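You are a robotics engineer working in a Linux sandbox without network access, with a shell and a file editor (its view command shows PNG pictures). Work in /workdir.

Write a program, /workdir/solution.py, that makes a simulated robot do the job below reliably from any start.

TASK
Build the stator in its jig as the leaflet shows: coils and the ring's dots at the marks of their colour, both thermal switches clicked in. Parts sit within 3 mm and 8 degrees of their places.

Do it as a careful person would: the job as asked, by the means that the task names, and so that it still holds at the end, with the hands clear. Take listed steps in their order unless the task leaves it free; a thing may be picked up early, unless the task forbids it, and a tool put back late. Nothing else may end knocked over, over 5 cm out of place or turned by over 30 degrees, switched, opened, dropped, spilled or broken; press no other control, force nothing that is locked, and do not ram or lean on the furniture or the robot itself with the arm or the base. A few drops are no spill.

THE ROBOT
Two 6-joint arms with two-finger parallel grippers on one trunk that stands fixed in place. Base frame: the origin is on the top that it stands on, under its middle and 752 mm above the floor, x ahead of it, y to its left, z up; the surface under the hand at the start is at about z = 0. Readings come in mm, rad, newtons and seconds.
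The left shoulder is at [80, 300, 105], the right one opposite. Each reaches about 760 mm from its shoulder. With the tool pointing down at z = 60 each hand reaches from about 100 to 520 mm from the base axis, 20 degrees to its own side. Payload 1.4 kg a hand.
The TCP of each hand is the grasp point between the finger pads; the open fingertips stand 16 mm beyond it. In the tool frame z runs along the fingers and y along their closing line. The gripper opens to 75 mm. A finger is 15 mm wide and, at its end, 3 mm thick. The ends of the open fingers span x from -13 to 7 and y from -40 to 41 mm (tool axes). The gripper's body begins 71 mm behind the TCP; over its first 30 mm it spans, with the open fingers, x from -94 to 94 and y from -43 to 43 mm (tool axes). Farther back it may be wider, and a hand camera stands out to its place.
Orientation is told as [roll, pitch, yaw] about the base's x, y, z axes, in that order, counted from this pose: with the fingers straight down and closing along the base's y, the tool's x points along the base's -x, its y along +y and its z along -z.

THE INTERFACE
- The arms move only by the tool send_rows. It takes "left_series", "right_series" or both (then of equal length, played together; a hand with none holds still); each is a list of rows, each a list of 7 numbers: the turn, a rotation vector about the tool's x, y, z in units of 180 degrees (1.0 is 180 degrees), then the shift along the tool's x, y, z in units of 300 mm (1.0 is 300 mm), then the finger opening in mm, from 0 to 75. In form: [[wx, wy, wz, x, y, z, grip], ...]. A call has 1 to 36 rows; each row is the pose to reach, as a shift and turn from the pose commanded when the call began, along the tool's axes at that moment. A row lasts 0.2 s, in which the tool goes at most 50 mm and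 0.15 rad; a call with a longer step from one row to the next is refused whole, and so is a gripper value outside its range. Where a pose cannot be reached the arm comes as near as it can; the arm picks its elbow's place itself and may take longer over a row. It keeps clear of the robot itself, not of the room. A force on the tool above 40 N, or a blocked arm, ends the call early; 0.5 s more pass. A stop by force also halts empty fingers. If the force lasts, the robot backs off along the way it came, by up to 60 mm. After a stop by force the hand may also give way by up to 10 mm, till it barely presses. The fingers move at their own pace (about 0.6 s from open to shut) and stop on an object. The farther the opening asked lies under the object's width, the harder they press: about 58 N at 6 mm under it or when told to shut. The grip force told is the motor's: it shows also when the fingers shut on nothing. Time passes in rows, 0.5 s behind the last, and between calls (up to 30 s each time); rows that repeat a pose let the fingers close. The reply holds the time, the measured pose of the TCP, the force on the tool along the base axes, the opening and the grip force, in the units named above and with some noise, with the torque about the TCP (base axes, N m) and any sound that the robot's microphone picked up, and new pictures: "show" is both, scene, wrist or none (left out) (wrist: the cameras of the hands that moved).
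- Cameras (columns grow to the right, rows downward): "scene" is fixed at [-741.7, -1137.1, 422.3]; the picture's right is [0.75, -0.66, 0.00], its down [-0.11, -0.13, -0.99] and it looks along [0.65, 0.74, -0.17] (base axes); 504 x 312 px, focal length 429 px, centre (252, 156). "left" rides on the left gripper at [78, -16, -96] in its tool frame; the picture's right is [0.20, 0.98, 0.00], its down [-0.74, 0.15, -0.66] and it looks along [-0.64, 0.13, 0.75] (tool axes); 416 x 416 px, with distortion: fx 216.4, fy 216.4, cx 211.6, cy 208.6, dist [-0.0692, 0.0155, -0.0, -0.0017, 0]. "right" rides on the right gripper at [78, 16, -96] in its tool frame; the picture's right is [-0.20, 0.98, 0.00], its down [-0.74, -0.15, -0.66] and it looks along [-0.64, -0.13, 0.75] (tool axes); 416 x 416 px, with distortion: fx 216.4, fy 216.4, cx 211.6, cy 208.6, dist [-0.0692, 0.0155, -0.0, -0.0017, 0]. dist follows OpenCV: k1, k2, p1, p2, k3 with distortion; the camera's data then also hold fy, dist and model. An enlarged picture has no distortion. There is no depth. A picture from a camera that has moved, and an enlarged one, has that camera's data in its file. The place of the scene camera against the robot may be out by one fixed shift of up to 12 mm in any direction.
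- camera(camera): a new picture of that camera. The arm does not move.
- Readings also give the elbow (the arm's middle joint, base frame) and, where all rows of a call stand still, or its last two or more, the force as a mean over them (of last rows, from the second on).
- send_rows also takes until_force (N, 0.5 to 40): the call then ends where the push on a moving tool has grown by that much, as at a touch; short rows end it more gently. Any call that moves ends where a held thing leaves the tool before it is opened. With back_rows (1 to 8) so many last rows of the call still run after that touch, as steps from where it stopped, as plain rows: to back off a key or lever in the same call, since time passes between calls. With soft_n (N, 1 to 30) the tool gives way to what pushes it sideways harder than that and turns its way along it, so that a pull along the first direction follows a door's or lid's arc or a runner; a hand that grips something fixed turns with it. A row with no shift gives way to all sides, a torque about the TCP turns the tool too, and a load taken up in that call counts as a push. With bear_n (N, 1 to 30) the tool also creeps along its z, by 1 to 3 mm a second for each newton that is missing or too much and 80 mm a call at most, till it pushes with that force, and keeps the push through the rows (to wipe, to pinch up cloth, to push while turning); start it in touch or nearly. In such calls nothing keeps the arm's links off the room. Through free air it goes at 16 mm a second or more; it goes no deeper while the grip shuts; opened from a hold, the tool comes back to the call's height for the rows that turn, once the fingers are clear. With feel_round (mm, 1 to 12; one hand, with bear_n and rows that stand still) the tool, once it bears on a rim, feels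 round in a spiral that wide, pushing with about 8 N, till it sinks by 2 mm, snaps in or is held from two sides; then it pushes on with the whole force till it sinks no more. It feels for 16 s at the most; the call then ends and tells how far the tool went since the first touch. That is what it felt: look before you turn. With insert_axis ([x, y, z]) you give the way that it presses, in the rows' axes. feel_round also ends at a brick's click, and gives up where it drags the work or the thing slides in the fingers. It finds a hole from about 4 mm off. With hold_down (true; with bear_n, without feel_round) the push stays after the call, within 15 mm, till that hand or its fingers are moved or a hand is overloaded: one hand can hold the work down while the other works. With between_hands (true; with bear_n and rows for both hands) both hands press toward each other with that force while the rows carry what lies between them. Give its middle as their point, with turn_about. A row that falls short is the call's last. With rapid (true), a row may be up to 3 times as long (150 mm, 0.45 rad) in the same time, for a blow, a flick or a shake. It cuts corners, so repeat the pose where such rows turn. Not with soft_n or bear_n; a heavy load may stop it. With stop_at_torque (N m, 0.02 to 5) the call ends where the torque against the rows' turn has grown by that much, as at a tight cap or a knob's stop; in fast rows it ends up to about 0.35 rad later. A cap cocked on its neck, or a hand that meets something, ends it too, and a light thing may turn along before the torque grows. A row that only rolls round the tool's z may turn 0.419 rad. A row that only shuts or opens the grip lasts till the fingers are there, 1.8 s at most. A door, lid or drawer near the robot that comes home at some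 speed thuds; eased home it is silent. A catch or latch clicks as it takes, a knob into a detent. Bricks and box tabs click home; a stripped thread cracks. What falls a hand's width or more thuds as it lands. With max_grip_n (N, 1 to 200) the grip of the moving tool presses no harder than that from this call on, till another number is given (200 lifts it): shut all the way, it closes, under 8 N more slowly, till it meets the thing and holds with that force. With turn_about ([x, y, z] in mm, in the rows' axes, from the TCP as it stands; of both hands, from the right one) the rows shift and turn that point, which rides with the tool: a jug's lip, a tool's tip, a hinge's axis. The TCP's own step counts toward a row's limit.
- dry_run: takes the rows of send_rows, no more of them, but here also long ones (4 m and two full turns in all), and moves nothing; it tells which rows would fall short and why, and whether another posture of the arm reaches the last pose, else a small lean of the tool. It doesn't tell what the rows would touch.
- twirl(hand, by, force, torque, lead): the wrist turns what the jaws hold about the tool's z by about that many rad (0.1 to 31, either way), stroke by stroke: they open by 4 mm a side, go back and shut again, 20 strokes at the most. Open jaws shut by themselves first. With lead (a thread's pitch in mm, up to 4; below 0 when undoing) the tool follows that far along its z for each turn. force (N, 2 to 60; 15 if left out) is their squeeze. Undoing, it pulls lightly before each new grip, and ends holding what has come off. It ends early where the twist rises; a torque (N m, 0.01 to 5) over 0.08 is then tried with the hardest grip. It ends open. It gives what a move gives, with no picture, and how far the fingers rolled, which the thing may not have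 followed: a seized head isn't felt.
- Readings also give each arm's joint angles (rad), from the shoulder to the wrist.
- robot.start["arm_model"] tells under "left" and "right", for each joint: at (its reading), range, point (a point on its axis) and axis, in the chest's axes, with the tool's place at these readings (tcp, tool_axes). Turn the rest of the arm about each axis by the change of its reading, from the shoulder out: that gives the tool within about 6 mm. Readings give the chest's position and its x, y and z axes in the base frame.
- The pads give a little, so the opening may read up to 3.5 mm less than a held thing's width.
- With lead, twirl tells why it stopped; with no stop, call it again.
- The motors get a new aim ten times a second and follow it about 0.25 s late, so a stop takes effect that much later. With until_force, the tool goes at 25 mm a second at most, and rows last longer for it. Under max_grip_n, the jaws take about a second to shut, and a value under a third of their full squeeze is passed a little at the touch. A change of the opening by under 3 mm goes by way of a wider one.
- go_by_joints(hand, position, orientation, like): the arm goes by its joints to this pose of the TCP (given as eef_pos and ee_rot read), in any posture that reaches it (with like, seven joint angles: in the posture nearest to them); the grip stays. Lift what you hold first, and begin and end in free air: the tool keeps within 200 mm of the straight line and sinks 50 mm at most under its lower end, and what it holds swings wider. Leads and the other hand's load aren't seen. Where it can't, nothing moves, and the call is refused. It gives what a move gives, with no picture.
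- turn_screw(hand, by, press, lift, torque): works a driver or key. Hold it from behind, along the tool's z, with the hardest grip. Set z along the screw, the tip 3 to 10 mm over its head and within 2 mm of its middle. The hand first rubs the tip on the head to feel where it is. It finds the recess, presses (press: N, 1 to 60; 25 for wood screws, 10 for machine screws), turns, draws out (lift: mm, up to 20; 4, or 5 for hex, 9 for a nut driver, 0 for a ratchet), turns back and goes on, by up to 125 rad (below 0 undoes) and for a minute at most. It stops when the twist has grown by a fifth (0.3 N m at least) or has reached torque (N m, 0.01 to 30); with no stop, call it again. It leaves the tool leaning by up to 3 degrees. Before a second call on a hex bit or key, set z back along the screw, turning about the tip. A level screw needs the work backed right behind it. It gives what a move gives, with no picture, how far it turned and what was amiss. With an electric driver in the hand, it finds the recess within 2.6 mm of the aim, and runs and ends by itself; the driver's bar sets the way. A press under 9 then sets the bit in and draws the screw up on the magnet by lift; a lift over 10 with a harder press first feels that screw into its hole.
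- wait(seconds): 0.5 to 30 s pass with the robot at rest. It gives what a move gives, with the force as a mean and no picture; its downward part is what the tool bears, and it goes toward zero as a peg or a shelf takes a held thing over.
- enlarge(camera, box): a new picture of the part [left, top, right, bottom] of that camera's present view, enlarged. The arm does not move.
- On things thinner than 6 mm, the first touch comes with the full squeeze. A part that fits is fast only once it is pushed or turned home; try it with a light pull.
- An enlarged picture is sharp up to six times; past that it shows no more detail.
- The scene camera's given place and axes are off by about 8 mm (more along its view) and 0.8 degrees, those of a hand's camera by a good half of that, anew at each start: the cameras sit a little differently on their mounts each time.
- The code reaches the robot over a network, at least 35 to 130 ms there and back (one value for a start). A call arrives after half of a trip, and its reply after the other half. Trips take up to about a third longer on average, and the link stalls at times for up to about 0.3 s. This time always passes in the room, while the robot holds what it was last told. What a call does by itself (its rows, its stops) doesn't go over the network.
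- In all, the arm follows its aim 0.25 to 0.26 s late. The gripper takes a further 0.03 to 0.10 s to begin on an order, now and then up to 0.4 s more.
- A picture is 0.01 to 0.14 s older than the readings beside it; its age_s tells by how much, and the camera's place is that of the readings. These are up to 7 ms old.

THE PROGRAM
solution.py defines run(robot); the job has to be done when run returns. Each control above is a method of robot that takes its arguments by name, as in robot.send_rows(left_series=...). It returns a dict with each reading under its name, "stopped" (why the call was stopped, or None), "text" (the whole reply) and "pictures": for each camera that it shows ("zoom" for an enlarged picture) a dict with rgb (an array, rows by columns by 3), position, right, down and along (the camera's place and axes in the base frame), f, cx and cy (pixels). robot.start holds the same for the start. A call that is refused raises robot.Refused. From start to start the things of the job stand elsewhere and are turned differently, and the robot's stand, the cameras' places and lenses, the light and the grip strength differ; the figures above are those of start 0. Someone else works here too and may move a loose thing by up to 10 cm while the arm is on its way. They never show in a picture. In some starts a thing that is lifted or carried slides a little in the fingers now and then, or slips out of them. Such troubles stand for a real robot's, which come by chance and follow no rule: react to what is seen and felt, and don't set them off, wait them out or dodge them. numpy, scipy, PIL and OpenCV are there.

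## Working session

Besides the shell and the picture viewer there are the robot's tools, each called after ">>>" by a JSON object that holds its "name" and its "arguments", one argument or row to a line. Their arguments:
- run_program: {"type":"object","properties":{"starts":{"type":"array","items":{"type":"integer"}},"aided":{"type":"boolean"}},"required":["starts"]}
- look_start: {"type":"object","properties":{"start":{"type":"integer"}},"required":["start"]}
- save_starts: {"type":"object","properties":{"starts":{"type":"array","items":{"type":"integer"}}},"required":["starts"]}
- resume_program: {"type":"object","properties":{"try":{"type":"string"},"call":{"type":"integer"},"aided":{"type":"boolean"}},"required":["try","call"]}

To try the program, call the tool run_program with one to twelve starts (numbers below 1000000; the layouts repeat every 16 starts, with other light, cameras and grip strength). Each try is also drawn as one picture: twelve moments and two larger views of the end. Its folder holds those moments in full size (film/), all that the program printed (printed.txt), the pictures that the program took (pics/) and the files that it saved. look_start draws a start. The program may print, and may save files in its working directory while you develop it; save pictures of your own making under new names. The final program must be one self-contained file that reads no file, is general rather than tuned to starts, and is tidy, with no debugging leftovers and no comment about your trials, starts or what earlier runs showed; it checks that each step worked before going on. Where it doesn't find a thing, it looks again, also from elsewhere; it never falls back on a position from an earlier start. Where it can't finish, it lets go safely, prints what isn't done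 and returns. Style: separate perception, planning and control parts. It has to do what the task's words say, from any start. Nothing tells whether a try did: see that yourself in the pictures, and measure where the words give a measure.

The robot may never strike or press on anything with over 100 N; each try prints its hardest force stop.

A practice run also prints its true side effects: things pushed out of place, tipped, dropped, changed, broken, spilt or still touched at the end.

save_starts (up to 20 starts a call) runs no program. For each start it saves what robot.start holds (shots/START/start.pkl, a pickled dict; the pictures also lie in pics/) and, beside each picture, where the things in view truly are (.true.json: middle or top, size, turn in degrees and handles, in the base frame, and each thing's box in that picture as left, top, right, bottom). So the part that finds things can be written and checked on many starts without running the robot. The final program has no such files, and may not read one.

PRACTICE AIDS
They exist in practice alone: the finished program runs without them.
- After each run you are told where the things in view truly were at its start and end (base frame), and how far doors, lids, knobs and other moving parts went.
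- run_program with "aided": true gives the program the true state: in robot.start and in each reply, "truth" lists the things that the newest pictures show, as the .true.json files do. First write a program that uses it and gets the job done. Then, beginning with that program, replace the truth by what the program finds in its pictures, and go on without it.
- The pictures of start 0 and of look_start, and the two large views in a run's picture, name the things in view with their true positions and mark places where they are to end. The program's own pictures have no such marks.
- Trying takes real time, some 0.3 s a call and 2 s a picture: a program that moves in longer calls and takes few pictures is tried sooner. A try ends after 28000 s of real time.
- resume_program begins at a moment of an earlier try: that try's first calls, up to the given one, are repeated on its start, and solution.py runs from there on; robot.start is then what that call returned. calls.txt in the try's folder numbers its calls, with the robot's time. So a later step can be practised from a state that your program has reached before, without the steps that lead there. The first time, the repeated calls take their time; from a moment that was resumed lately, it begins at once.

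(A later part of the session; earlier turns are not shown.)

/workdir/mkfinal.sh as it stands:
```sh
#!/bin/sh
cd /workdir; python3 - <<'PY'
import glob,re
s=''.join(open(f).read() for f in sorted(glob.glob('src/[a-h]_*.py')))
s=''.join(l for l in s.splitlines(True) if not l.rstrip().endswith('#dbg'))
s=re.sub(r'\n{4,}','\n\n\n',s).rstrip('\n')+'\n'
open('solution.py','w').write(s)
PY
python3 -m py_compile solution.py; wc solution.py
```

```bash
cd /workdir && diff <(sed 's/ [0-9]*s$//' /tmp/r_old.txt) <(sed 's/ [0-9]*s$//' /tmp/r_new.txt) && echo "perception same"; diff src_051/g_job.py src/g_job.py | head -230; diff src_051/f_control.py src/f_control.py
```

```text
perception same
9c9
< SNUG = [(.2, 4), (.4, 4), (.6, 4), (.8, 4), *[(1, 4)] * 5, (.7, 5), (.5, 6), *[(.3, 7)] * 4]  # the share of the pull, and the push
---
> SNUG = [(.2, 4), (.4, 4), (.6, 4), (.8, 4), *[(1, 4)] * 5, (.7, 5), (.5, 6), *[(.3, 7)] * 4]  # share of the pull, push
49c49,50
<         if opening is not None and opening > arm.width + 3 and lowest(hand_scene(arm.tool, 0)) < self.bench.ceiling() - 8:
---
>         is_low = lowest(hand_scene(arm.tool, 0)) < self.bench.ceiling() - 8
>         if is_low and opening is not None and opening > arm.width + 3:  # rise before the fingers open
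113c114
<         """What the arm's view hints at, by dark outlines and by the colours of some kinds: (kind, point, heading or None)."""
---
>         """What the arm's view hints at, by dark outlines and by some kinds' colours: (kind, point, heading or None)."""
116,117c117,119
<         outlines = [clue for clue in dark_outlines(picture, picture.hand) if cast(known, picture.eye, unit(clue[1] - picture.eye)[None])[3][0] < 0]
<         return [clue for clue in outlines + colour_patches(picture, known, kinds) if apart(clue[1], bench.jig[:3, 3]) < WORK_RADIUS]
---
>         clues = [clue for clue in dark_outlines(picture, picture.hand) if not is_hidden(clue[1], picture.eye, known)]
>         clues += colour_patches(picture, known, kinds)
>         return [clue for clue in clues if apart(clue[1], bench.jig[:3, 3]) < WORK_RADIUS]
125c127,128
<             pose, sureness = locate(arm.look(point, 2 * body.radius + 50), body, poses, point, 27, self.bench.low_things())
---
>             picture = arm.look(point, 2 * body.radius + 50)
>             pose, sureness = locate(picture, body, poses, point, 27, self.bench.low_things())
137,138c140,141
<                     and cast(fresh, eye, unit(point - eye)[None])[3][0] < 0
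<                     and all(apart(point, part.centre) > 25 for part in bench.parts) and apart(point, bench.jig[:3, 3]) > 90)
---
>                     and not is_hidden(point, eye, fresh) and apart(point, bench.jig[:3, 3]) > 90
>                     and all(apart(point, part.centre) > 25 for part in bench.parts))
165c168
<         """Takes the arms over the bench, first near and then far, for as long as that is needed; yields each at each station."""
---
>         """Takes the arms over the bench, first near and then far, while that is needed; yields one at each station."""
193,195c196,197
<         pose, sureness = max([locate_anyhow(pictures, body, resting, most_tilt, point, span, low, tall)]
<                              + [locate_over_seat(pictures, body, seat, sort.rim + 2, low) for seat in seats],
<                              key=lambda entry: entry[1])
---
>         pose, sureness = surest([locate_anyhow(pictures, body, resting, most_tilt, point, span, low, tall)]
>                                 + [locate_over_seat(pictures, body, seat, sort.rim + 2, low) for seat in seats])
206c208
<         """Looks for the parts that have gone astray, first round where the last one was; tells whether a kind is complete."""
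---
>         """Looks for parts that have gone astray, first round where the last one was; tells if a kind is complete."""
216,217c218,221
<                 is_known = any(part.kind == lost and np.linalg.norm(point - part.centre) < part.body.radius for part in bench.parts[count:])
<                 if lost in wanted() and not is_known and all(lost != other or apart(point, place) > 20 for other, place in examined):
---
>                 is_known = any(part.kind == lost and np.linalg.norm(point - part.centre) < part.body.radius
>                                for part in bench.parts[count:])
>                 was_examined = any(lost == other and apart(point, place) <= 20 for other, place in examined)
>                 if lost in wanted() and not is_known and not was_examined:
228c232,233
<                 for part in [part for part in bench.parts[:count] if not part.seated and apart(part.centre, spot) < 120]:
---
>                 neighbours = [part for part in bench.parts[:count] if apart(part.centre, spot) < 120]
>                 for part in [part for part in neighbours if not part.seated]:
238,239c243,244
<                     self.examine(arm, kind, min([spot] + [apply(seat, self.body_of(kind).centre) for seat in bench.seats(kind)],
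<                                                 key=lambda point: apart(point, spot) + 60 * (point is spot)))
---
>                     places = [spot] + [apply(seat, self.body_of(kind).centre) for seat in bench.seats(kind)]
>                     self.examine(arm, kind, min(places, key=lambda point: apart(point, spot) + 60 * (point is spot)))
250c255
<         return colour_agreement(lens, [(part.body, part.pose)], hand_scene(tool, arm.width) + self.bench.low_things(part))[1] > 0.65
---
>         return colour_agreement(lens, part.scene, hand_scene(tool, arm.width) + self.bench.low_things(part))[1] > 0.65
257c262,263
<             prior = certainty(.9, .9, .35, .0015, .0015, .014) if part.rests_level else certainty(.9, .9, .9, .01, .01, .014)
---
>             height, tilt = (.35, .0015) if part.rests_level else (.9, .01)
>             prior = certainty(.9, .9, height, tilt, tilt, .014)
287c293,294
<         view = picture, picture.tool @ shift(*PAD), [(body, shift(*-PAD) @ load.pose)], picture.hand + self.bench.low_things(load.part)
---
>         others = picture.hand + self.bench.low_things(load.part)
>         view = picture, picture.tool @ shift(*PAD), load.scene(shift(*-PAD)), others
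303c310
<         hand = picture.hand + ([(arm.load.part.body, picture.tool @ arm.load.pose)] if arm.load else [])
---
>         hand = picture.hand + (arm.load.scene(picture.tool) if arm.load else [])
326,327c333,334
<         motion, _, share = search_edges((picture, world @ part.pose, [(part.body, np.eye(4))], picture.hand + others), lifts,
<                                         certainty(.5, .5, 3, .01, .01, .02))
---
>         view = picture, world @ part.pose, [(part.body, np.eye(4))], picture.hand + others
>         motion, _, share = search_edges(view, lifts, certainty(.5, .5, 3, .01, .01, .02))
342c349
<         above = max(8, highest([(part.body, part.pose)]) + 10 - lowest(hand_scene(tool_at(0), opening)[:2]))
---
>         above = max(8, highest(part.scene) + 10 - lowest(hand_scene(tool_at(0), opening)[:2]))
360,362c367,370
<         is_low = part.pose[2, 2] < 0.5 and lowest(hand_scene(tool_at(0), opening)) < lowest([(part.body, part.pose)]) + 2
<         if grip.is_sideways and is_low or grip in COLLAR_GRIPS:  # little to hold it by: the fingertips go down till they touch
<             arm.bear(arm.joints_for(tool_at(0) @ shift(*aim)), FINGERTIP * Z, [-force * Z for force in (1, 2, 2, 2, 2)], 0.5)
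---
>         is_low = part.pose[2, 2] < 0.5 and lowest(hand_scene(tool_at(0), opening)) < lowest(part.scene) + 2
>         if grip.is_sideways and is_low or grip in COLLAR_GRIPS:  # little to hold it by: go down till the tips touch
>             forces = [-force * Z for force in (1, 2, 2, 2, 2)]
>             arm.bear(arm.joints_for(tool_at(0) @ shift(*aim)), FINGERTIP * Z, forces, 0.5)
371c379,380
<         start, arm.load = arm.tool, Load(part, grip, from_twist(slip * (1, 0, 1, 0, 1, 0)))  # the pads have squared it up
---
>         start = arm.tool
>         arm.load = Load(part, grip, from_twist(slip * (1, 0, 1, 0, 1, 0)))  # the pads have squared it up
398c407
<         if not is_vacant(picture, centre, load.part.body.radius, picture.hand + [(load.part.body, picture.tool @ load.pose)]):
---
>         if not is_vacant(picture, centre, load.part.body.radius, picture.hand + load.scene(picture.tool)):
420c429,430
<         tool = shift(z=min(highest([(part.body, part.pose)]), apply(tool, PAD)[2] + 9) - lowest(hand_scene(tool, 0)[:2])) @ tool
---
>         top = min(highest(part.scene), apply(tool, PAD)[2] + 9)
>         tool = shift(z=top - lowest(hand_scene(tool, 0)[:2])) @ tool
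424c434,435
<         arm.bear(arm.joints_for(world @ tool), FINGERTIP * Z, [-1.3 * part.sort.push * share * Z for share in PRESS], 0.5)
---
>         forces = [-1.3 * part.sort.push * share * Z for share in PRESS]
>         arm.bear(arm.joints_for(world @ tool), FINGERTIP * Z, forces, 0.5)
512c523,524
<             return self.part.clicked or goal == self.release_height and self.offset()[2] < goal + max(2.5, self.sort.rim / 8)
---
>             slack = max(2.5, self.sort.rim / 8)
>             return self.part.clicked or goal == self.release_height and self.offset()[2] < goal + slack
562c574,575
<     if np.linalg.norm(error[:3]) > 3 or part.kind == 'switch' and not part.clicked and error[2] > 0.7:
---
>     aside = apart(apply(from_twist(error), part.body.centre), part.body.centre)
>     if np.hypot(aside, max(0, error[2])) > 3 or part.kind == 'switch' and not part.clicked and error[2] > 0.7:
577c590,591
<             goal = parking_pose(arm.model, cell.bench, arm.load) if arm.load.parkings <= 3 and not arm.has_lost_hold else None
---
>             may_carry = arm.load.parkings <= 3 and not arm.has_lost_hold
>             goal = parking_pose(arm.model, cell.bench, arm.load) if may_carry else None
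646c660,661
<     for step in [functools.partial(free_hands, cell)] + [functools.partial(cell.park, arm) for arm in cell.arms_in_turn]:
---
>     parkings = [functools.partial(cell.park, arm) for arm in cell.arms_in_turn]
>     for step in [functools.partial(free_hands, cell), *parkings]:
65c65,66
<         return joints + self.trim + self.pushing(joints, apply(self.load.pose, part.body.centre), share * part.sort.weight * Z)
---
>         centre = apply(self.load.pose, part.body.centre)
>         return joints + self.trim + self.pushing(joints, centre, share * part.sort.weight * Z)
84c85,86
<                 if all(np.linalg.norm(a[:3, 3] - b[:3, 3]) < 42 and angle_between(a, b) < 0.135 for a, b in zip(tools, tools[1:])):
---
>                 if all(np.linalg.norm(a[:3, 3] - b[:3, 3]) < 42 and angle_between(a, b) < 0.135
>                        for a, b in itertools.pairwise(tools)):
114c116,117
<         commands = [self.holding(joints) + FRICTION * np.tanh(step / (0.2 * DEG)) for joints, step in zip(waypoints, steps)]
---
>         commands = [self.holding(joints) + FRICTION * np.tanh(step / (0.2 * DEG))
>                     for joints, step in zip(waypoints, steps)]
140,141c143,145
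<         self.play([self.holding(joints) + self.pushing(joints, point, force) + SHAKE * dither * (-1) ** (k // 2) * (k < len(forces) - 1)
<                    for k, force in enumerate(forces)])
---
>         swings = [dither * (-1) ** (k // 2) for k in range(len(forces) - 1)] + [0]
>         self.play([self.holding(joints) + self.pushing(joints, point, force) + SHAKE * swing
>                    for force, swing in zip(forces, swings)])
```

```bash
cd /workdir && ./mkfinal.sh && python3 dev/lint.py && grep -c dbg solution.py; grep -n "open(\|pickle\|truth\|import " solution.py; cp solution.py final_a.py
```

```text
  2528  16311 131515 solution.py
2495 print(f'{kind}: {failure}')
2512 print(f'withdrawing: {failure}')
2525 print(f'giving up: {failure}')
2528 print('not done: ' + ', '.join(left_over) if left_over else 'the stator is built')
0
7:import contextlib
8:import copy
9:import functools
10:import itertools
12:import cv2
13:import numpy as np
14:from scipy.sparse.csgraph import dijkstra
15:from scipy.spatial import ConvexHull
16:from scipy.spatial.transform import Rotation
```

>>> {"name": "run_program", "arguments": {
  "starts": [3004,3005,3006,3007,3008,3009,3010,3011,3012,3013,3014,3015]
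}}

```text
start 3004: the program ran to its end; ended at 1298 s after 586 calls; force stops 0; side effects: none; picture: runs/054_start3004/film.png
truly, at the start (base frame, mm): stator yoke middle [503.0, 281.0, 14.0], turned 167.0 degrees; red coil middle [277.0, 164.0, 32.0], turned 117.0 degrees; slot wedge middle [400.0, -230.0, 33.0], turned 0.0 degrees; yellow coil middle [425.0, 388.0, 32.0], turned -65.0 degrees; slot wedge middle [400.0, -266.0, 33.0], turned 0.0 degrees; blue coil middle [156.0, 180.0, 32.0], turned -15.0 degrees; slot wedge middle [400.0, -302.0, 33.0], turned 0.0 degrees; red coil middle [459.0, 117.0, 32.0], turned -3.0 degrees; slot wedge middle [400.0, -338.0, 33.0], turned 0.0 degrees; yellow coil middle [341.0, 242.0, 32.0], turned 157.0 degrees; slot wedge middle [400.0, -374.0, 33.0], turned 0.0 degrees; blue coil middle [303.0, 368.0, 32.0], turned 146.0 degrees; slot wedge middle [400.0, -410.0, 33.0], turned 0.0 degrees; link ring middle [230.0, -190.0, 12.0], turned 69.0 degrees; leaflet middle [568.0, -144.0, 133.0], turned -93.0 degrees; wire spool middle [720.0, 320.0, 50.0], turned -125.0 degrees
truly, at the end (base frame, mm): stator yoke middle [330.0, -59.0, 31.0], turned 90.0 degrees; red coil middle [330.0, -27.0, 40.0], turned 90.0 degrees; slot wedge middle [346.0, -87.0, 37.0], turned -60.0 degrees; yellow coil middle [358.0, -76.0, 40.0], turned -29.0 degrees; slot wedge middle [314.0, -32.0, 37.0], turned 120.0 degrees; blue coil middle [302.0, -76.0, 40.0], turned -149.0 degrees; slot wedge middle [361.0, -60.0, 37.0], turned 0.0 degrees; red coil middle [330.0, -92.0, 40.0], turned -90.0 degrees; slot wedge middle [346.0, -33.0, 37.0], turned 60.0 degrees; yellow coil middle [302.0, -43.0, 40.0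], turned 151.0 degrees; slot wedge middle [299.0, -60.0, 37.0], turned 0.0 degrees; blue coil middle [358.0, -43.0, 40.0], turned 31.0 degrees; slot wedge middle [315.0, -87.0, 37.0], turned 60.0 degrees; link ring middle [329.0, -59.0, 72.0], turned 90.0 degrees; thermal switch middle [357.0, -59.0, 88.0], turned 90.0 degrees; thermal switch middle [301.0, -59.0, 88.0], turned 90.0 degrees
the stator is built

start 3005: the program ran to its end; ended at 1314 s after 568 calls; force stops 0; side effects: none; picture: runs/054_start3005/film.png
truly, at the start (base frame, mm): stator yoke middle [370.0, 185.0, 14.0], turned -173.0 degrees; red coil middle [228.0, 168.0, 32.0], turned -159.0 degrees; slot wedge middle [400.0, -130.0, 33.0], turned 0.0 degrees; yellow coil middle [264.0, 388.0, 32.0], turned 107.0 degrees; slot wedge middle [400.0, -166.0, 33.0], turned 0.0 degrees; blue coil middle [302.0, 302.0, 32.0], turned -11.0 degrees; slot wedge middle [400.0, -202.0, 33.0], turned 0.0 degrees; red coil middle [368.0, 293.0, 32.0], turned 92.0 degrees; slot wedge middle [400.0, -238.0, 33.0], turned 0.0 degrees; slot wedge middle [400.0, -274.0, 33.0], turned 0.0 degrees; blue coil middle [272.0, 488.0, 32.0], turned -42.0 degrees; slot wedge middle [400.0, -310.0, 33.0], turned 0.0 degrees; link ring middle [174.0, -105.0, 12.0], turned -134.0 degrees; thermal switch middle [133.0, -252.0, 12.0], turned 5.0 degrees; thermal switch middle [485.0, -347.0, 12.0], turned -77.0 degrees; leaflet middle [612.0, 57.0, 133.0], turned -77.0 degrees
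truly, at the end (base frame, mm): stator yoke middle [330.0, 40.0, 31.0], turned 150.0 degrees; yellow coil middle [358.0, 24.0, 40.0], turned -29.0 degrees; slot wedge middle [314.0, 12.0, 37.0], turned 60.0 degrees; blue coil middle [358.0, 57.0, 40.0], turned 31.0 degrees; red coil middle [330.0, 8.0, 40.0], turned -89.0 degrees; slot wedge middle [362.0, 40.0, 37.0], turned 0.0 degrees; blue coil middle [302.0, 24.0, 40.0], turned -150.0 degrees; slot wedge middle [347.0, 13.0, 37.0], turned -59.0 degrees; link ring middle [330.0, 41.0, 72.0], turned -89.0 degrees; thermal switch middle [357.0, 42.0, 88.0], turned -89.0 degrees
the stator is built

start 3006: the program ran to its end; ended at 1231 s after 545 calls; force stops 0; side effects: none; picture: runs/054_start3006/film.png
truly, at the start (base frame, mm): stator yoke middle [341.0, -19.0, 14.0], turned -39.0 degrees; red coil middle [306.0, -192.0, 32.0], turned 160.0 degrees; slot wedge middle [587.0, -233.0, 33.0], turned 45.0 degrees; yellow coil middle [189.0, 120.0, 32.0], turned -3.0 degrees; slot wedge middle [612.0, -259.0, 33.0], turned 45.0 degrees; blue coil middle [148.0, -121.0, 32.0], turned -46.0 degrees; slot wedge middle [638.0, -284.0, 33.0], turned 45.0 degrees; red coil middle [313.0, 148.0, 32.0], turned 155.0 degrees; slot wedge middle [663.0, -310.0, 33.0], turned 45.0 degrees; yellow coil middle [271.0, -132.0, 32.0], turned 117.0 degrees; slot wedge middle [689.0, -335.0, 33.0], turned 45.0 degrees; blue coil middle [58.0, -137.0, 32.0], turned 22.0 degrees; slot wedge middle [714.0, -361.0, 33.0], turned 45.0 degrees; link ring middle [425.0, -351.0, 12.0], turned -83.0 degrees; thermal switch middle [475.0, -440.0, 12.0], turned -148.0 degrees; thermal switch middle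 [389.0, -488.0, 12.0], turned 26.0 degrees
truly, at the end (base frame, mm): stator yoke middle [418.0, -163.0, 31.0], turned -45.0 degrees; red coil middle [440.0, -186.0, 40.0], turned -43.0 degrees; slot wedge middle [394.0, -186.0, 37.0], turned 45.0 degrees; yellow coil middle [386.0, -172.0, 40.0], turned -165.0 degrees; slot wedge middle [386.0, -155.0, 37.0], turned -16.0 degrees; blue coil middle [409.0, -194.0, 40.0], turned -105.0 degrees; slot wedge middle [439.0, -141.0, 37.0], turned 45.0 degrees; red coil middle [394.0, -140.0, 40.0], turned 134.0 degrees; slot wedge middle [448.0, -171.0, 37.0], turned 166.0 degrees; yellow coil middle [449.0, -154.0, 40.0], turned 16.0 degrees; slot wedge middle [410.0, -132.0, 37.0], turned 106.0 degrees; blue coil middle [427.0, -131.0, 40.0], turned 75.0 degrees; slot wedge middle [426.0, -194.0, 37.0], turned 107.0 degrees; link ring middle [417.0, -163.0, 72.0], turned -44.0 degrees; thermal switch middle [437.0, -143.0, 88.0], turned 136.0 degrees; thermal switch middle [398.0, -183.0, 88.0], turned 135.0 degrees
ring: stopped in row 8 (right hand): the held thing left the tool; the commanded pose is now the measured one
the stator is built

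start 3007: the program ran to its end; ended at 1227 s after 550 calls; force stops 0; side effects: none; picture: runs/054_start3007/film.png
truly, at the start (base frame, mm): stator yoke middle [347.0, 201.0, 14.0], turned -81.0 degrees; red coil middle [235.0, 98.0, 32.0], turned -162.0 degrees; slot wedge middle [400.0, -130.0, 33.0], turned 0.0 degrees; yellow coil middle [293.0, 407.0, 32.0], turned 9.0 degrees; slot wedge middle [400.0, -166.0, 33.0], turned 0.0 degrees; blue coil middle [286.0, 334.0, 32.0], turned 134.0 degrees; slot wedge middle [400.0, -202.0, 33.0], turned 0.0 degrees; red coil middle [406.0, 382.0, 32.0], turned -14.0 degrees; slot wedge middle [400.0, -238.0, 33.0], turned 0.0 degrees; yellow coil middle [91.0, 91.0, 32.0], turned 100.0 degrees; slot wedge middle [400.0, -274.0, 33.0], turned 0.0 degrees; blue coil middle [168.0, 373.0, 32.0], turned -163.0 degrees; slot wedge middle [400.0, -310.0, 33.0], turned 0.0 degrees; thermal switch middle [298.0, -119.0, 12.0], turned -16.0 degrees; wire spool middle [700.0, -420.0, 50.0], turned -82.0 degrees; leaflet middle [621.0, -16.0, 133.0], turned -105.0 degrees
truly, at the end (base frame, mm): stator yoke middle [330.0, 40.0, 31.0], turned -150.0 degrees; red coil middle [331.0, 72.0, 40.0], turned 90.0 degrees; slot wedge middle [315.0, 67.0, 37.0], turned 119.0 degrees; yellow coil middle [358.0, 23.0, 40.0], turned -30.0 degrees; blue coil middle [302.0, 24.0, 40.0], turned -151.0 degrees; slot wedge middle [299.0, 40.0, 37.0], turned 0.0 degrees; red coil middle [330.0, 7.0, 40.0], turned -90.0 degrees; yellow coil middle [302.0, 56.0, 40.0], turned 149.0 degrees; blue coil middle [358.0, 56.0, 40.0], turned 30.0 degrees; slot wedge middle [346.0, 12.0, 37.0], turned -61.0 degrees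; link ring middle [329.0, 40.0, 72.0], turned 89.0 degrees; thermal switch middle [301.0, 41.0, 88.0], turned 88.0 degrees; thermal switch middle [357.0, 40.0, 88.0], turned -90.0 degrees
the stator is built

start 3008: the program ran to its end; ended at 1193 s after 550 calls; force stops 0; side effects: none; picture: runs/054_start3008/film.png
truly, at the start (base frame, mm): stator yoke middle [411.0, 198.0, 14.0], turned -94.0 degrees; red coil middle [177.0, 90.0, 32.0], turned 35.0 degrees; slot wedge middle [400.0, -130.0, 33.0], turned 0.0 degrees; yellow coil middle [402.0, 425.0, 32.0], turned 76.0 degrees; slot wedge middle [400.0, -166.0, 33.0], turned 0.0 degrees; blue coil middle [204.0, 248.0, 32.0], turned 138.0 degrees; slot wedge middle [400.0, -202.0, 33.0], turned 0.0 degrees; red coil middle [397.0, 333.0, 32.0], turned -31.0 degrees; slot wedge middle [400.0, -238.0, 33.0], turned 0.0 degrees; yellow coil middle [280.0, 263.0, 32.0], turned -1.0 degrees; slot wedge middle [400.0, -274.0, 33.0], turned 0.0 degrees; blue coil middle [330.0, 326.0, 32.0], turned 78.0 degrees; slot wedge middle [400.0, -310.0, 33.0], turned 0.0 degrees; link ring middle [188.0, -112.0, 12.0], turned -120.0 degrees; thermal switch middle [293.0, -284.0, 12.0], turned 45.0 degrees; wire spool middle [700.0, -420.0, 50.0], turned -82.0 degrees
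truly, at the end (base frame, mm): stator yoke middle [330.0, 41.0, 31.0], turned -150.0 degrees; red coil middle [330.0, 73.0, 40.0], turned 90.0 degrees; slot wedge middle [298.0, 41.0, 37.0], turned 0.0 degrees; yellow coil middle [358.0, 24.0, 40.0], turned -30.0 degrees; slot wedge middle [346.0, 68.0, 37.0], turned 60.0 degrees; slot wedge middle [362.0, 39.0, 37.0], turned 0.0 degrees; red coil middle [330.0, 8.0, 40.0], turned -90.0 degrees; yellow coil middle [302.0, 57.0, 40.0], turned 149.0 degrees; slot wedge middle [314.0, 68.0, 37.0], turned 120.0 degrees; blue coil middle [302.0, 25.0, 40.0], turned -150.0 degrees; link ring middle [329.0, 40.0, 72.0], turned -91.0 degrees; thermal switch middle [301.0, 41.0, 88.0], turned -91.0 degrees; thermal switch middle [357.0, 40.0, 88.0], turned 89.0 degrees
the stator is built

start 3009: the program ran to its end; ended at 1444 s after 640 calls; force stops 0; side effects: none; picture: runs/054_start3009/film.png
truly, at the start (base frame, mm): stator yoke middle [359.0, 100.0, 14.0], turned -94.0 degrees; red coil middle [187.0, 61.0, 32.0], turned -174.0 degrees; slot wedge middle [350.0, -230.0, 33.0], turned 0.0 degrees; yellow coil middle [392.0, 276.0, 32.0], turned 98.0 degrees; slot wedge middle [350.0, -266.0, 33.0], turned 0.0 degrees; blue coil middle [45.0, 168.0, 32.0], turned 168.0 degrees; slot wedge middle [350.0, -302.0, 33.0], turned 0.0 degrees; red coil middle [314.0, 274.0, 32.0], turned -132.0 degrees; slot wedge middle [350.0, -338.0, 33.0], turned 0.0 degrees; yellow coil middle [132.0, 60.0, 32.0], turned -36.0 degrees; slot wedge middle [350.0, -374.0, 33.0], turned 0.0 degrees; blue coil middle [173.0, 317.0, 32.0], turned 104.0 degrees; slot wedge middle [350.0, -410.0, 33.0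], turned 0.0 degrees; link ring middle [224.0, -257.0, 12.0], turned 13.0 degrees; leaflet middle [577.0, -100.0, 133.0], turned -98.0 degrees; wire spool middle [670.0, 320.0, 50.0], turned -125.0 degrees
truly, at the end (base frame, mm): stator yoke middle [280.0, -59.0, 31.0], turned -150.0 degrees; slot wedge middle [264.0, -32.0, 37.0], turned 120.0 degrees; red coil middle [279.0, -27.0, 40.0], turned 89.0 degrees; yellow coil middle [252.0, -43.0, 40.0], turned 150.0 degrees; blue coil middle [252.0, -76.0, 40.0], turned -150.0 degrees; link ring middle [279.0, -59.0, 72.0], turned 89.0 degrees; thermal switch middle [251.0, -59.0, 88.0], turned -90.0 degrees; leaflet middle [577.0, -100.0, 133.0], turned -98.0 degrees; wire spool middle [640.0, 460.0, 50.0], turned -70.0 degrees; wire spool middle [670.0, 320.0, 50.0], turned -125.0 degrees
blue: it has slipped out of the grip
blue: stopped in row 7 (left hand): the held thing left the tool; the commanded pose is now the measured one
blue: it has slipped out of the grip
the stator is built

start 3010: the program ran to its end; ended at 1356 s after 606 calls; force stops 0; side effects: none; picture: runs/054_start3010/film.png
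truly, at the start (base frame, mm): stator yoke middle [359.0, 229.0, 14.0], turned -79.0 degrees; red coil middle [255.0, 208.0, 32.0], turned 8.0 degrees; slot wedge middle [400.0, -130.0, 33.0], turned 0.0 degrees; yellow coil middle [248.0, 318.0, 32.0], turned -178.0 degrees; slot wedge middle [400.0, -166.0, 33.0], turned 0.0 degrees; blue coil middle [201.0, 322.0, 32.0], turned -9.0 degrees; slot wedge middle [400.0, -202.0, 33.0], turned 0.0 degrees; red coil middle [394.0, 364.0, 32.0], turned 56.0 degrees; slot wedge middle [400.0, -238.0, 33.0], turned 0.0 degrees; yellow coil middle [200.0, 107.0, 32.0], turned 175.0 degrees; slot wedge middle [400.0, -274.0, 33.0], turned 0.0 degrees; blue coil middle [306.0, 401.0, 32.0], turned -104.0 degrees; slot wedge middle [400.0, -310.0, 33.0], turned 0.0 degrees; link ring middle [129.0, -25.0, 12.0], turned 10.0 degrees; thermal switch middle [189.0, -304.0, 12.0], turned 137.0 degrees; thermal switch middle [482.0, -233.0, 12.0], turned -89.0 degrees
truly, at the end (base frame, mm): stator yoke middle [330.0, 40.0, 31.0], turned -150.0 degrees; red coil middle [331.0, 8.0, 40.0], turned -90.0 degrees; slot wedge middle [362.0, 41.0, 37.0], turned 0.0 degrees; yellow coil middle [358.0, 24.0, 40.0], turned -30.0 degrees; slot wedge middle [345.0, 68.0, 37.0], turned 60.0 degrees; blue coil middle [358.0, 57.0, 40.0], turned 30.0 degrees; slot wedge middle [315.0, 13.0, 37.0], turned 60.0 degrees; red coil middle [330.0, 73.0, 40.0], turned 90.0 degrees; slot wedge middle [299.0, 40.0, 37.0], turned 0.0 degrees; yellow coil middle [302.0, 56.0, 40.0], turned 150.0 degrees; slot wedge middle [314.0, 67.0, 37.0], turned 121.0 degrees; blue coil middle [302.0, 24.0, 40.0], turned -150.0 degrees; slot wedge middle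 [346.0, 12.0, 37.0], turned -61.0 degrees; link ring middle [331.0, 40.0, 72.0], turned 91.0 degrees; thermal switch middle [303.0, 40.0, 88.0], turned -90.0 degrees; thermal switch middle [359.0, 41.0, 88.0], turned -89.0 degrees
ring: stopped in row 18 (left hand): the held thing left the tool; the commanded pose is now the measured one
switch: something is in the way of the fingers
the stator is built

start 3011: the program ran to its end; ended at 1248 s after 567 calls; force stops 0; side effects: none; picture: runs/054_start3011/film.png
truly, at the start (base frame, mm): stator yoke middle [411.0, 163.0, 14.0], turned -95.0 degrees; red coil middle [299.0, 171.0, 32.0], turned -113.0 degrees; slot wedge middle [400.0, -180.0, 33.0], turned 0.0 degrees; yellow coil middle [279.0, 304.0, 32.0], turned -120.0 degrees; slot wedge middle [400.0, -216.0, 33.0], turned 0.0 degrees; blue coil middle [156.0, 277.0, 32.0], turned 70.0 degrees; slot wedge middle [400.0, -252.0, 33.0], turned 0.0 degrees; red coil middle [449.0, 271.0, 32.0], turned -143.0 degrees; slot wedge middle [400.0, -288.0, 33.0], turned 0.0 degrees; yellow coil middle [224.0, 144.0, 32.0], turned -157.0 degrees; slot wedge middle [400.0, -324.0, 33.0], turned 0.0 degrees; blue coil middle [352.0, 298.0, 32.0], turned 170.0 degrees; slot wedge middle [400.0, -360.0, 33.0], turned 0.0 degrees; thermal switch middle [314.0, -165.0, 12.0], turned 7.0 degrees; thermal switch middle [279.0, -296.0, 12.0], turned -35.0 degrees; leaflet middle [623.0, -54.0, 133.0], turned -95.0 degrees
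truly, at the end (base frame, mm): stator yoke middle [330.0, -10.0, 31.0], turned -151.0 degrees; red coil middle [330.0, -43.0, 40.0], turned -91.0 degrees; slot wedge middle [297.0, -10.0, 37.0], turned 0.0 degrees; yellow coil middle [302.0, 7.0, 40.0], turned 150.0 degrees; blue coil middle [358.0, 6.0, 40.0], turned 30.0 degrees; red coil middle [329.0, 23.0, 40.0], turned 89.0 degrees; yellow coil middle [357.0, -27.0, 40.0], turned -30.0 degrees; slot wedge middle [315.0, 17.0, 37.0], turned 119.0 degrees; blue coil middle [302.0, -26.0, 40.0], turned -151.0 degrees; slot wedge middle [345.0, 16.0, 37.0], turned 59.0 degrees; link ring middle [329.0, -10.0, 72.0], turned -92.0 degrees; thermal switch middle [301.0, -9.0, 88.0], turned 88.0 degrees
the stator is built

start 3012: the program ran to its end; ended at 1309 s after 581 calls; force stops 0; side effects: none; picture: runs/054_start3012/film.png
truly, at the start (base frame, mm): stator yoke middle [173.0, 117.0, 14.0], turned -125.0 degrees; red coil middle [102.0, -30.0, 32.0], turned 123.0 degrees; slot wedge middle [445.0, -92.0, 33.0], turned 45.0 degrees; yellow coil middle [162.0, 386.0, 32.0], turned 71.0 degrees; slot wedge middle [471.0, -117.0, 33.0], turned 45.0 degrees; blue coil middle [-101.0, 35.0, 32.0], turned -171.0 degrees; slot wedge middle [496.0, -143.0, 33.0], turned 45.0 degrees; red coil middle [22.0, 114.0, 32.0], turned -44.0 degrees; slot wedge middle [522.0, -168.0, 33.0], turned 45.0 degrees; yellow coil middle [67.0, -99.0, 32.0], turned -92.0 degrees; slot wedge middle [547.0, -194.0, 33.0], turned 45.0 degrees; blue coil middle [-25.0, 269.0, 32.0], turned 154.0 degrees; slot wedge middle [573.0, -219.0, 33.0], turned 45.0 degrees; link ring middle [353.0, -207.0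, 12.0], turned -8.0 degrees; thermal switch middle [462.0, -214.0, 12.0], turned -7.0 degrees; thermal switch middle [413.0, -294.0, 12.0], turned -149.0 degrees
truly, at the end (base frame, mm): stator yoke middle [276.0, -21.0, 31.0], turned 75.0 degrees; red coil middle [253.0, 2.0, 40.0], turned 135.0 degrees; slot wedge middle [267.0, 9.0, 37.0], turned 104.0 degrees; yellow coil middle [244.0, -29.0, 40.0], turned -165.0 degrees; slot wedge middle [297.0, 1.0, 37.0], turned 45.0 degrees; blue coil middle [267.0, -52.0, 40.0], turned -104.0 degrees; slot wedge middle [245.0, -13.0, 37.0], turned -14.0 degrees; red coil middle [298.0, -44.0, 40.0], turned -44.0 degrees; slot wedge middle [253.0, -44.0, 37.0], turned 46.0 degrees; yellow coil middle [307.0, -12.0, 40.0], turned 14.0 degrees; slot wedge middle [283.0, -52.0, 37.0], turned 105.0 degrees; blue coil middle [284.0, 10.0, 40.0], turned 75.0 degrees; slot wedge middle [306.0, -29.0, 37.0], turned -16.0 degrees; link ring middle [276.0, -22.0, 72.0], turned -46.0 degrees; thermal switch middle [296.0, -2.0, 88.0], turned -45.0 degrees; thermal switch middle [256.0, -41.0, 88.0], turned 134.0 degrees
the stator is built

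start 3013: the program ran to its end; ended at 1227 s after 564 calls; force stops 0; side effects: none; picture: runs/054_start3013/film.png
truly, at the start (base frame, mm): stator yoke middle [390.0, 284.0, 14.0], turned -16.0 degrees; red coil middle [107.0, 111.0, 32.0], turned 17.0 degrees; slot wedge middle [400.0, -80.0, 33.0], turned 0.0 degrees; yellow coil middle [498.0, 439.0, 32.0], turned -176.0 degrees; slot wedge middle [400.0, -116.0, 33.0], turned 0.0 degrees; blue coil middle [226.0, 406.0, 32.0], turned -142.0 degrees; slot wedge middle [400.0, -152.0, 33.0], turned 0.0 degrees; red coil middle [393.0, 439.0, 32.0], turned -107.0 degrees; slot wedge middle [400.0, -188.0, 33.0], turned 0.0 degrees; yellow coil middle [239.0, 301.0, 32.0], turned -15.0 degrees; slot wedge middle [400.0, -224.0, 33.0], turned 0.0 degrees; blue coil middle [233.0, 536.0, 32.0], turned 28.0 degrees; slot wedge middle [400.0, -260.0, 33.0], turned 0.0 degrees; thermal switch middle [334.0, -197.0, 12.0], turned 63.0 degrees; leaflet middle [624.0, 139.0, 133.0], turned -88.0 degrees; wire spool middle [700.0, -370.0, 50.0], turned -82.0 degrees
truly, at the end (base frame, mm): stator yoke middle [330.0, 90.0, 31.0], turned -90.0 degrees; red coil middle [330.0, 58.0, 40.0], turned -90.0 degrees; slot wedge middle [314.0, 118.0, 37.0], turned -60.0 degrees; yellow coil middle [302.0, 106.0, 40.0], turned 150.0 degrees; slot wedge middle [345.0, 117.0, 37.0], turned 60.0 degrees; slot wedge middle [362.0, 90.0, 37.0], turned 0.0 degrees; red coil middle [330.0, 123.0, 40.0], turned 90.0 degrees; yellow coil middle [358.0, 74.0, 40.0], turned -29.0 degrees; link ring middle [329.0, 91.0, 72.0], turned 90.0 degrees; thermal switch middle [301.0, 91.0, 88.0], turned 90.0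 degrees; thermal switch middle [357.0, 91.0, 88.0], turned 89.0 degrees
red: stopped in row 8 (left hand): the held thing left the tool; the commanded pose is now the measured one
the stator is built

start 3014: the program ran to its end; ended at 1451 s after 645 calls; force stops 0; side effects: none; picture: runs/054_start3014/film.png
truly, at the start (base frame, mm): stator yoke middle [397.0, 98.0, 14.0], turned 77.0 degrees; red coil middle [171.0, -34.0, 32.0], turned -41.0 degrees; slot wedge middle [400.0, -230.0, 33.0], turned 0.0 degrees; yellow coil middle [300.0, 385.0, 32.0], turned 108.0 degrees; slot wedge middle [400.0, -266.0, 33.0], turned 0.0 degrees; blue coil middle [228.0, 248.0, 32.0], turned 2.0 degrees; slot wedge middle [400.0, -302.0, 33.0], turned 0.0 degrees; red coil middle [230.0, 98.0, 32.0], turned -60.0 degrees; slot wedge middle [400.0, -338.0, 33.0], turned 0.0 degrees; yellow coil middle [293.0, 189.0, 32.0], turned 20.0 degrees; slot wedge middle [400.0, -374.0, 33.0], turned 0.0 degrees; blue coil middle [293.0, 315.0, 32.0], turned 157.0 degrees; slot wedge middle [400.0, -410.0, 33.0], turned 0.0 degrees; link ring middle [291.0, -186.0, 12.0], turned -136.0 degrees; thermal switch middle [349.0, -400.0, 12.0], turned -164.0 degrees; leaflet middle [624.0, -126.0, 133.0], turned -98.0 degrees
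truly, at the end (base frame, mm): stator yoke middle [330.0, -60.0, 31.0], turned 30.0 degrees; red coil middle [330.0, -27.0, 40.0], turned 90.0 degrees; slot wedge middle [362.0, -60.0, 37.0], turned 0.0 degrees; yellow coil middle [302.0, -43.0, 40.0], turned 151.0 degrees; slot wedge middle [314.0, -33.0, 37.0], turned 121.0 degrees; blue coil middle [302.0, -76.0, 40.0], turned -151.0 degrees; red coil middle [330.0, -92.0, 40.0], turned -90.0 degrees; slot wedge middle [346.0, -32.0, 37.0], turned 60.0 degrees; yellow coil middle [358.0, -76.0, 40.0], turned -30.0 degrees; blue coil middle [358.0, -43.0, 40.0], turned 30.0 degrees; link ring middle [329.0, -59.0, 72.0], turned -88.0 degrees; thermal switch middle [357.0, -58.0, 88.0], turned -89.0 degrees
red: stopped in row 10 (right hand): the held thing left the tool; the commanded pose is now the measured one
the stator is built

start 3015: the program ran to its end; ended at 1173 s after 544 calls; force stops 0; side effects: none; picture: runs/054_start3015/film.png
truly, at the start (base frame, mm): stator yoke middle [304.0, 209.0, 14.0], turned 6.0 degrees; red coil middle [187.0, 79.0, 32.0], turned -44.0 degrees; slot wedge middle [400.0, -130.0, 33.0], turned 0.0 degrees; yellow coil middle [415.0, 297.0, 32.0], turned 92.0 degrees; slot wedge middle [400.0, -166.0, 33.0], turned 0.0 degrees; blue coil middle [230.0, 352.0, 32.0], turned -30.0 degrees; slot wedge middle [400.0, -202.0, 33.0], turned 0.0 degrees; red coil middle [407.0, 402.0, 32.0], turned -24.0 degrees; slot wedge middle [400.0, -238.0, 33.0], turned 0.0 degrees; yellow coil middle [296.0, 343.0, 32.0], turned 137.0 degrees; slot wedge middle [400.0, -274.0, 33.0], turned 0.0 degrees; blue coil middle [151.0, 512.0, 32.0], turned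 -3.0 degrees; slot wedge middle [400.0, -310.0, 33.0], turned 0.0 degrees; link ring middle [272.0, -113.0, 12.0], turned 83.0 degrees; wire spool middle [700.0, -420.0, 50.0], turned -82.0 degrees; wire spool middle [720.0, 420.0, 50.0], turned -125.0 degrees
truly, at the end (base frame, mm): stator yoke middle [330.0, 40.0, 31.0], turned -30.0 degrees; red coil middle [329.0, 73.0, 40.0], turned 90.0 degrees; slot wedge middle [344.0, 67.0, 37.0], turned 61.0 degrees; yellow coil middle [358.0, 23.0, 40.0], turned -30.0 degrees; slot wedge middle [313.0, 12.0, 37.0], turned 60.0 degrees; slot wedge middle [361.0, 39.0, 37.0], turned 0.0 degrees; slot wedge middle [313.0, 67.0, 37.0], turned 120.0 degrees; yellow coil middle [301.0, 56.0, 40.0], turned 150.0 degrees; slot wedge middle [297.0, 40.0, 37.0], turned 180.0 degrees; slot wedge middle [345.0, 12.0, 37.0], turned -60.0 degrees; link ring middle [329.0, 40.0, 72.0], turned 89.0 degrees; thermal switch middle [357.0, 40.0, 88.0], turned 90.0 degrees
the stator is built
```

```bash
cd /workdir && cmp solution.py final_a.py && echo same && python3 dev/last.py 054; ls -la pics/m.png; cat dev/last.py
```

```text
same
-rw-r--r-- 1 agent agent 2319628 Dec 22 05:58 pics/m.png
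import sys,glob,cv2,numpy as np
ims=[]
for d in sorted(glob.glob('/workdir/runs/'+sys.argv[1]+'_start*')):
    fs=sorted(glob.glob(d+'/pics/*zoom*.png'))
    k=int(sys.argv[2]) if len(sys.argv)>2 else -2
    if len(fs)<abs(k): continue
    im=cv2.resize(cv2.imread(fs[k]),(400,400));cv2.putText(im,d.split('/')[-1]+' '+fs[k].split('/')[-1][:4],(3,16),0,.55,(0,255,255),1);ims.append(im)
while len(ims)%4: ims.append(np.zeros((400,400,3),np.uint8))
cv2.imwrite('/workdir/pics/m.png',np.vstack([np.hstack(ims[i:i+4]) for i in range(0,len(ims),4)]))
```

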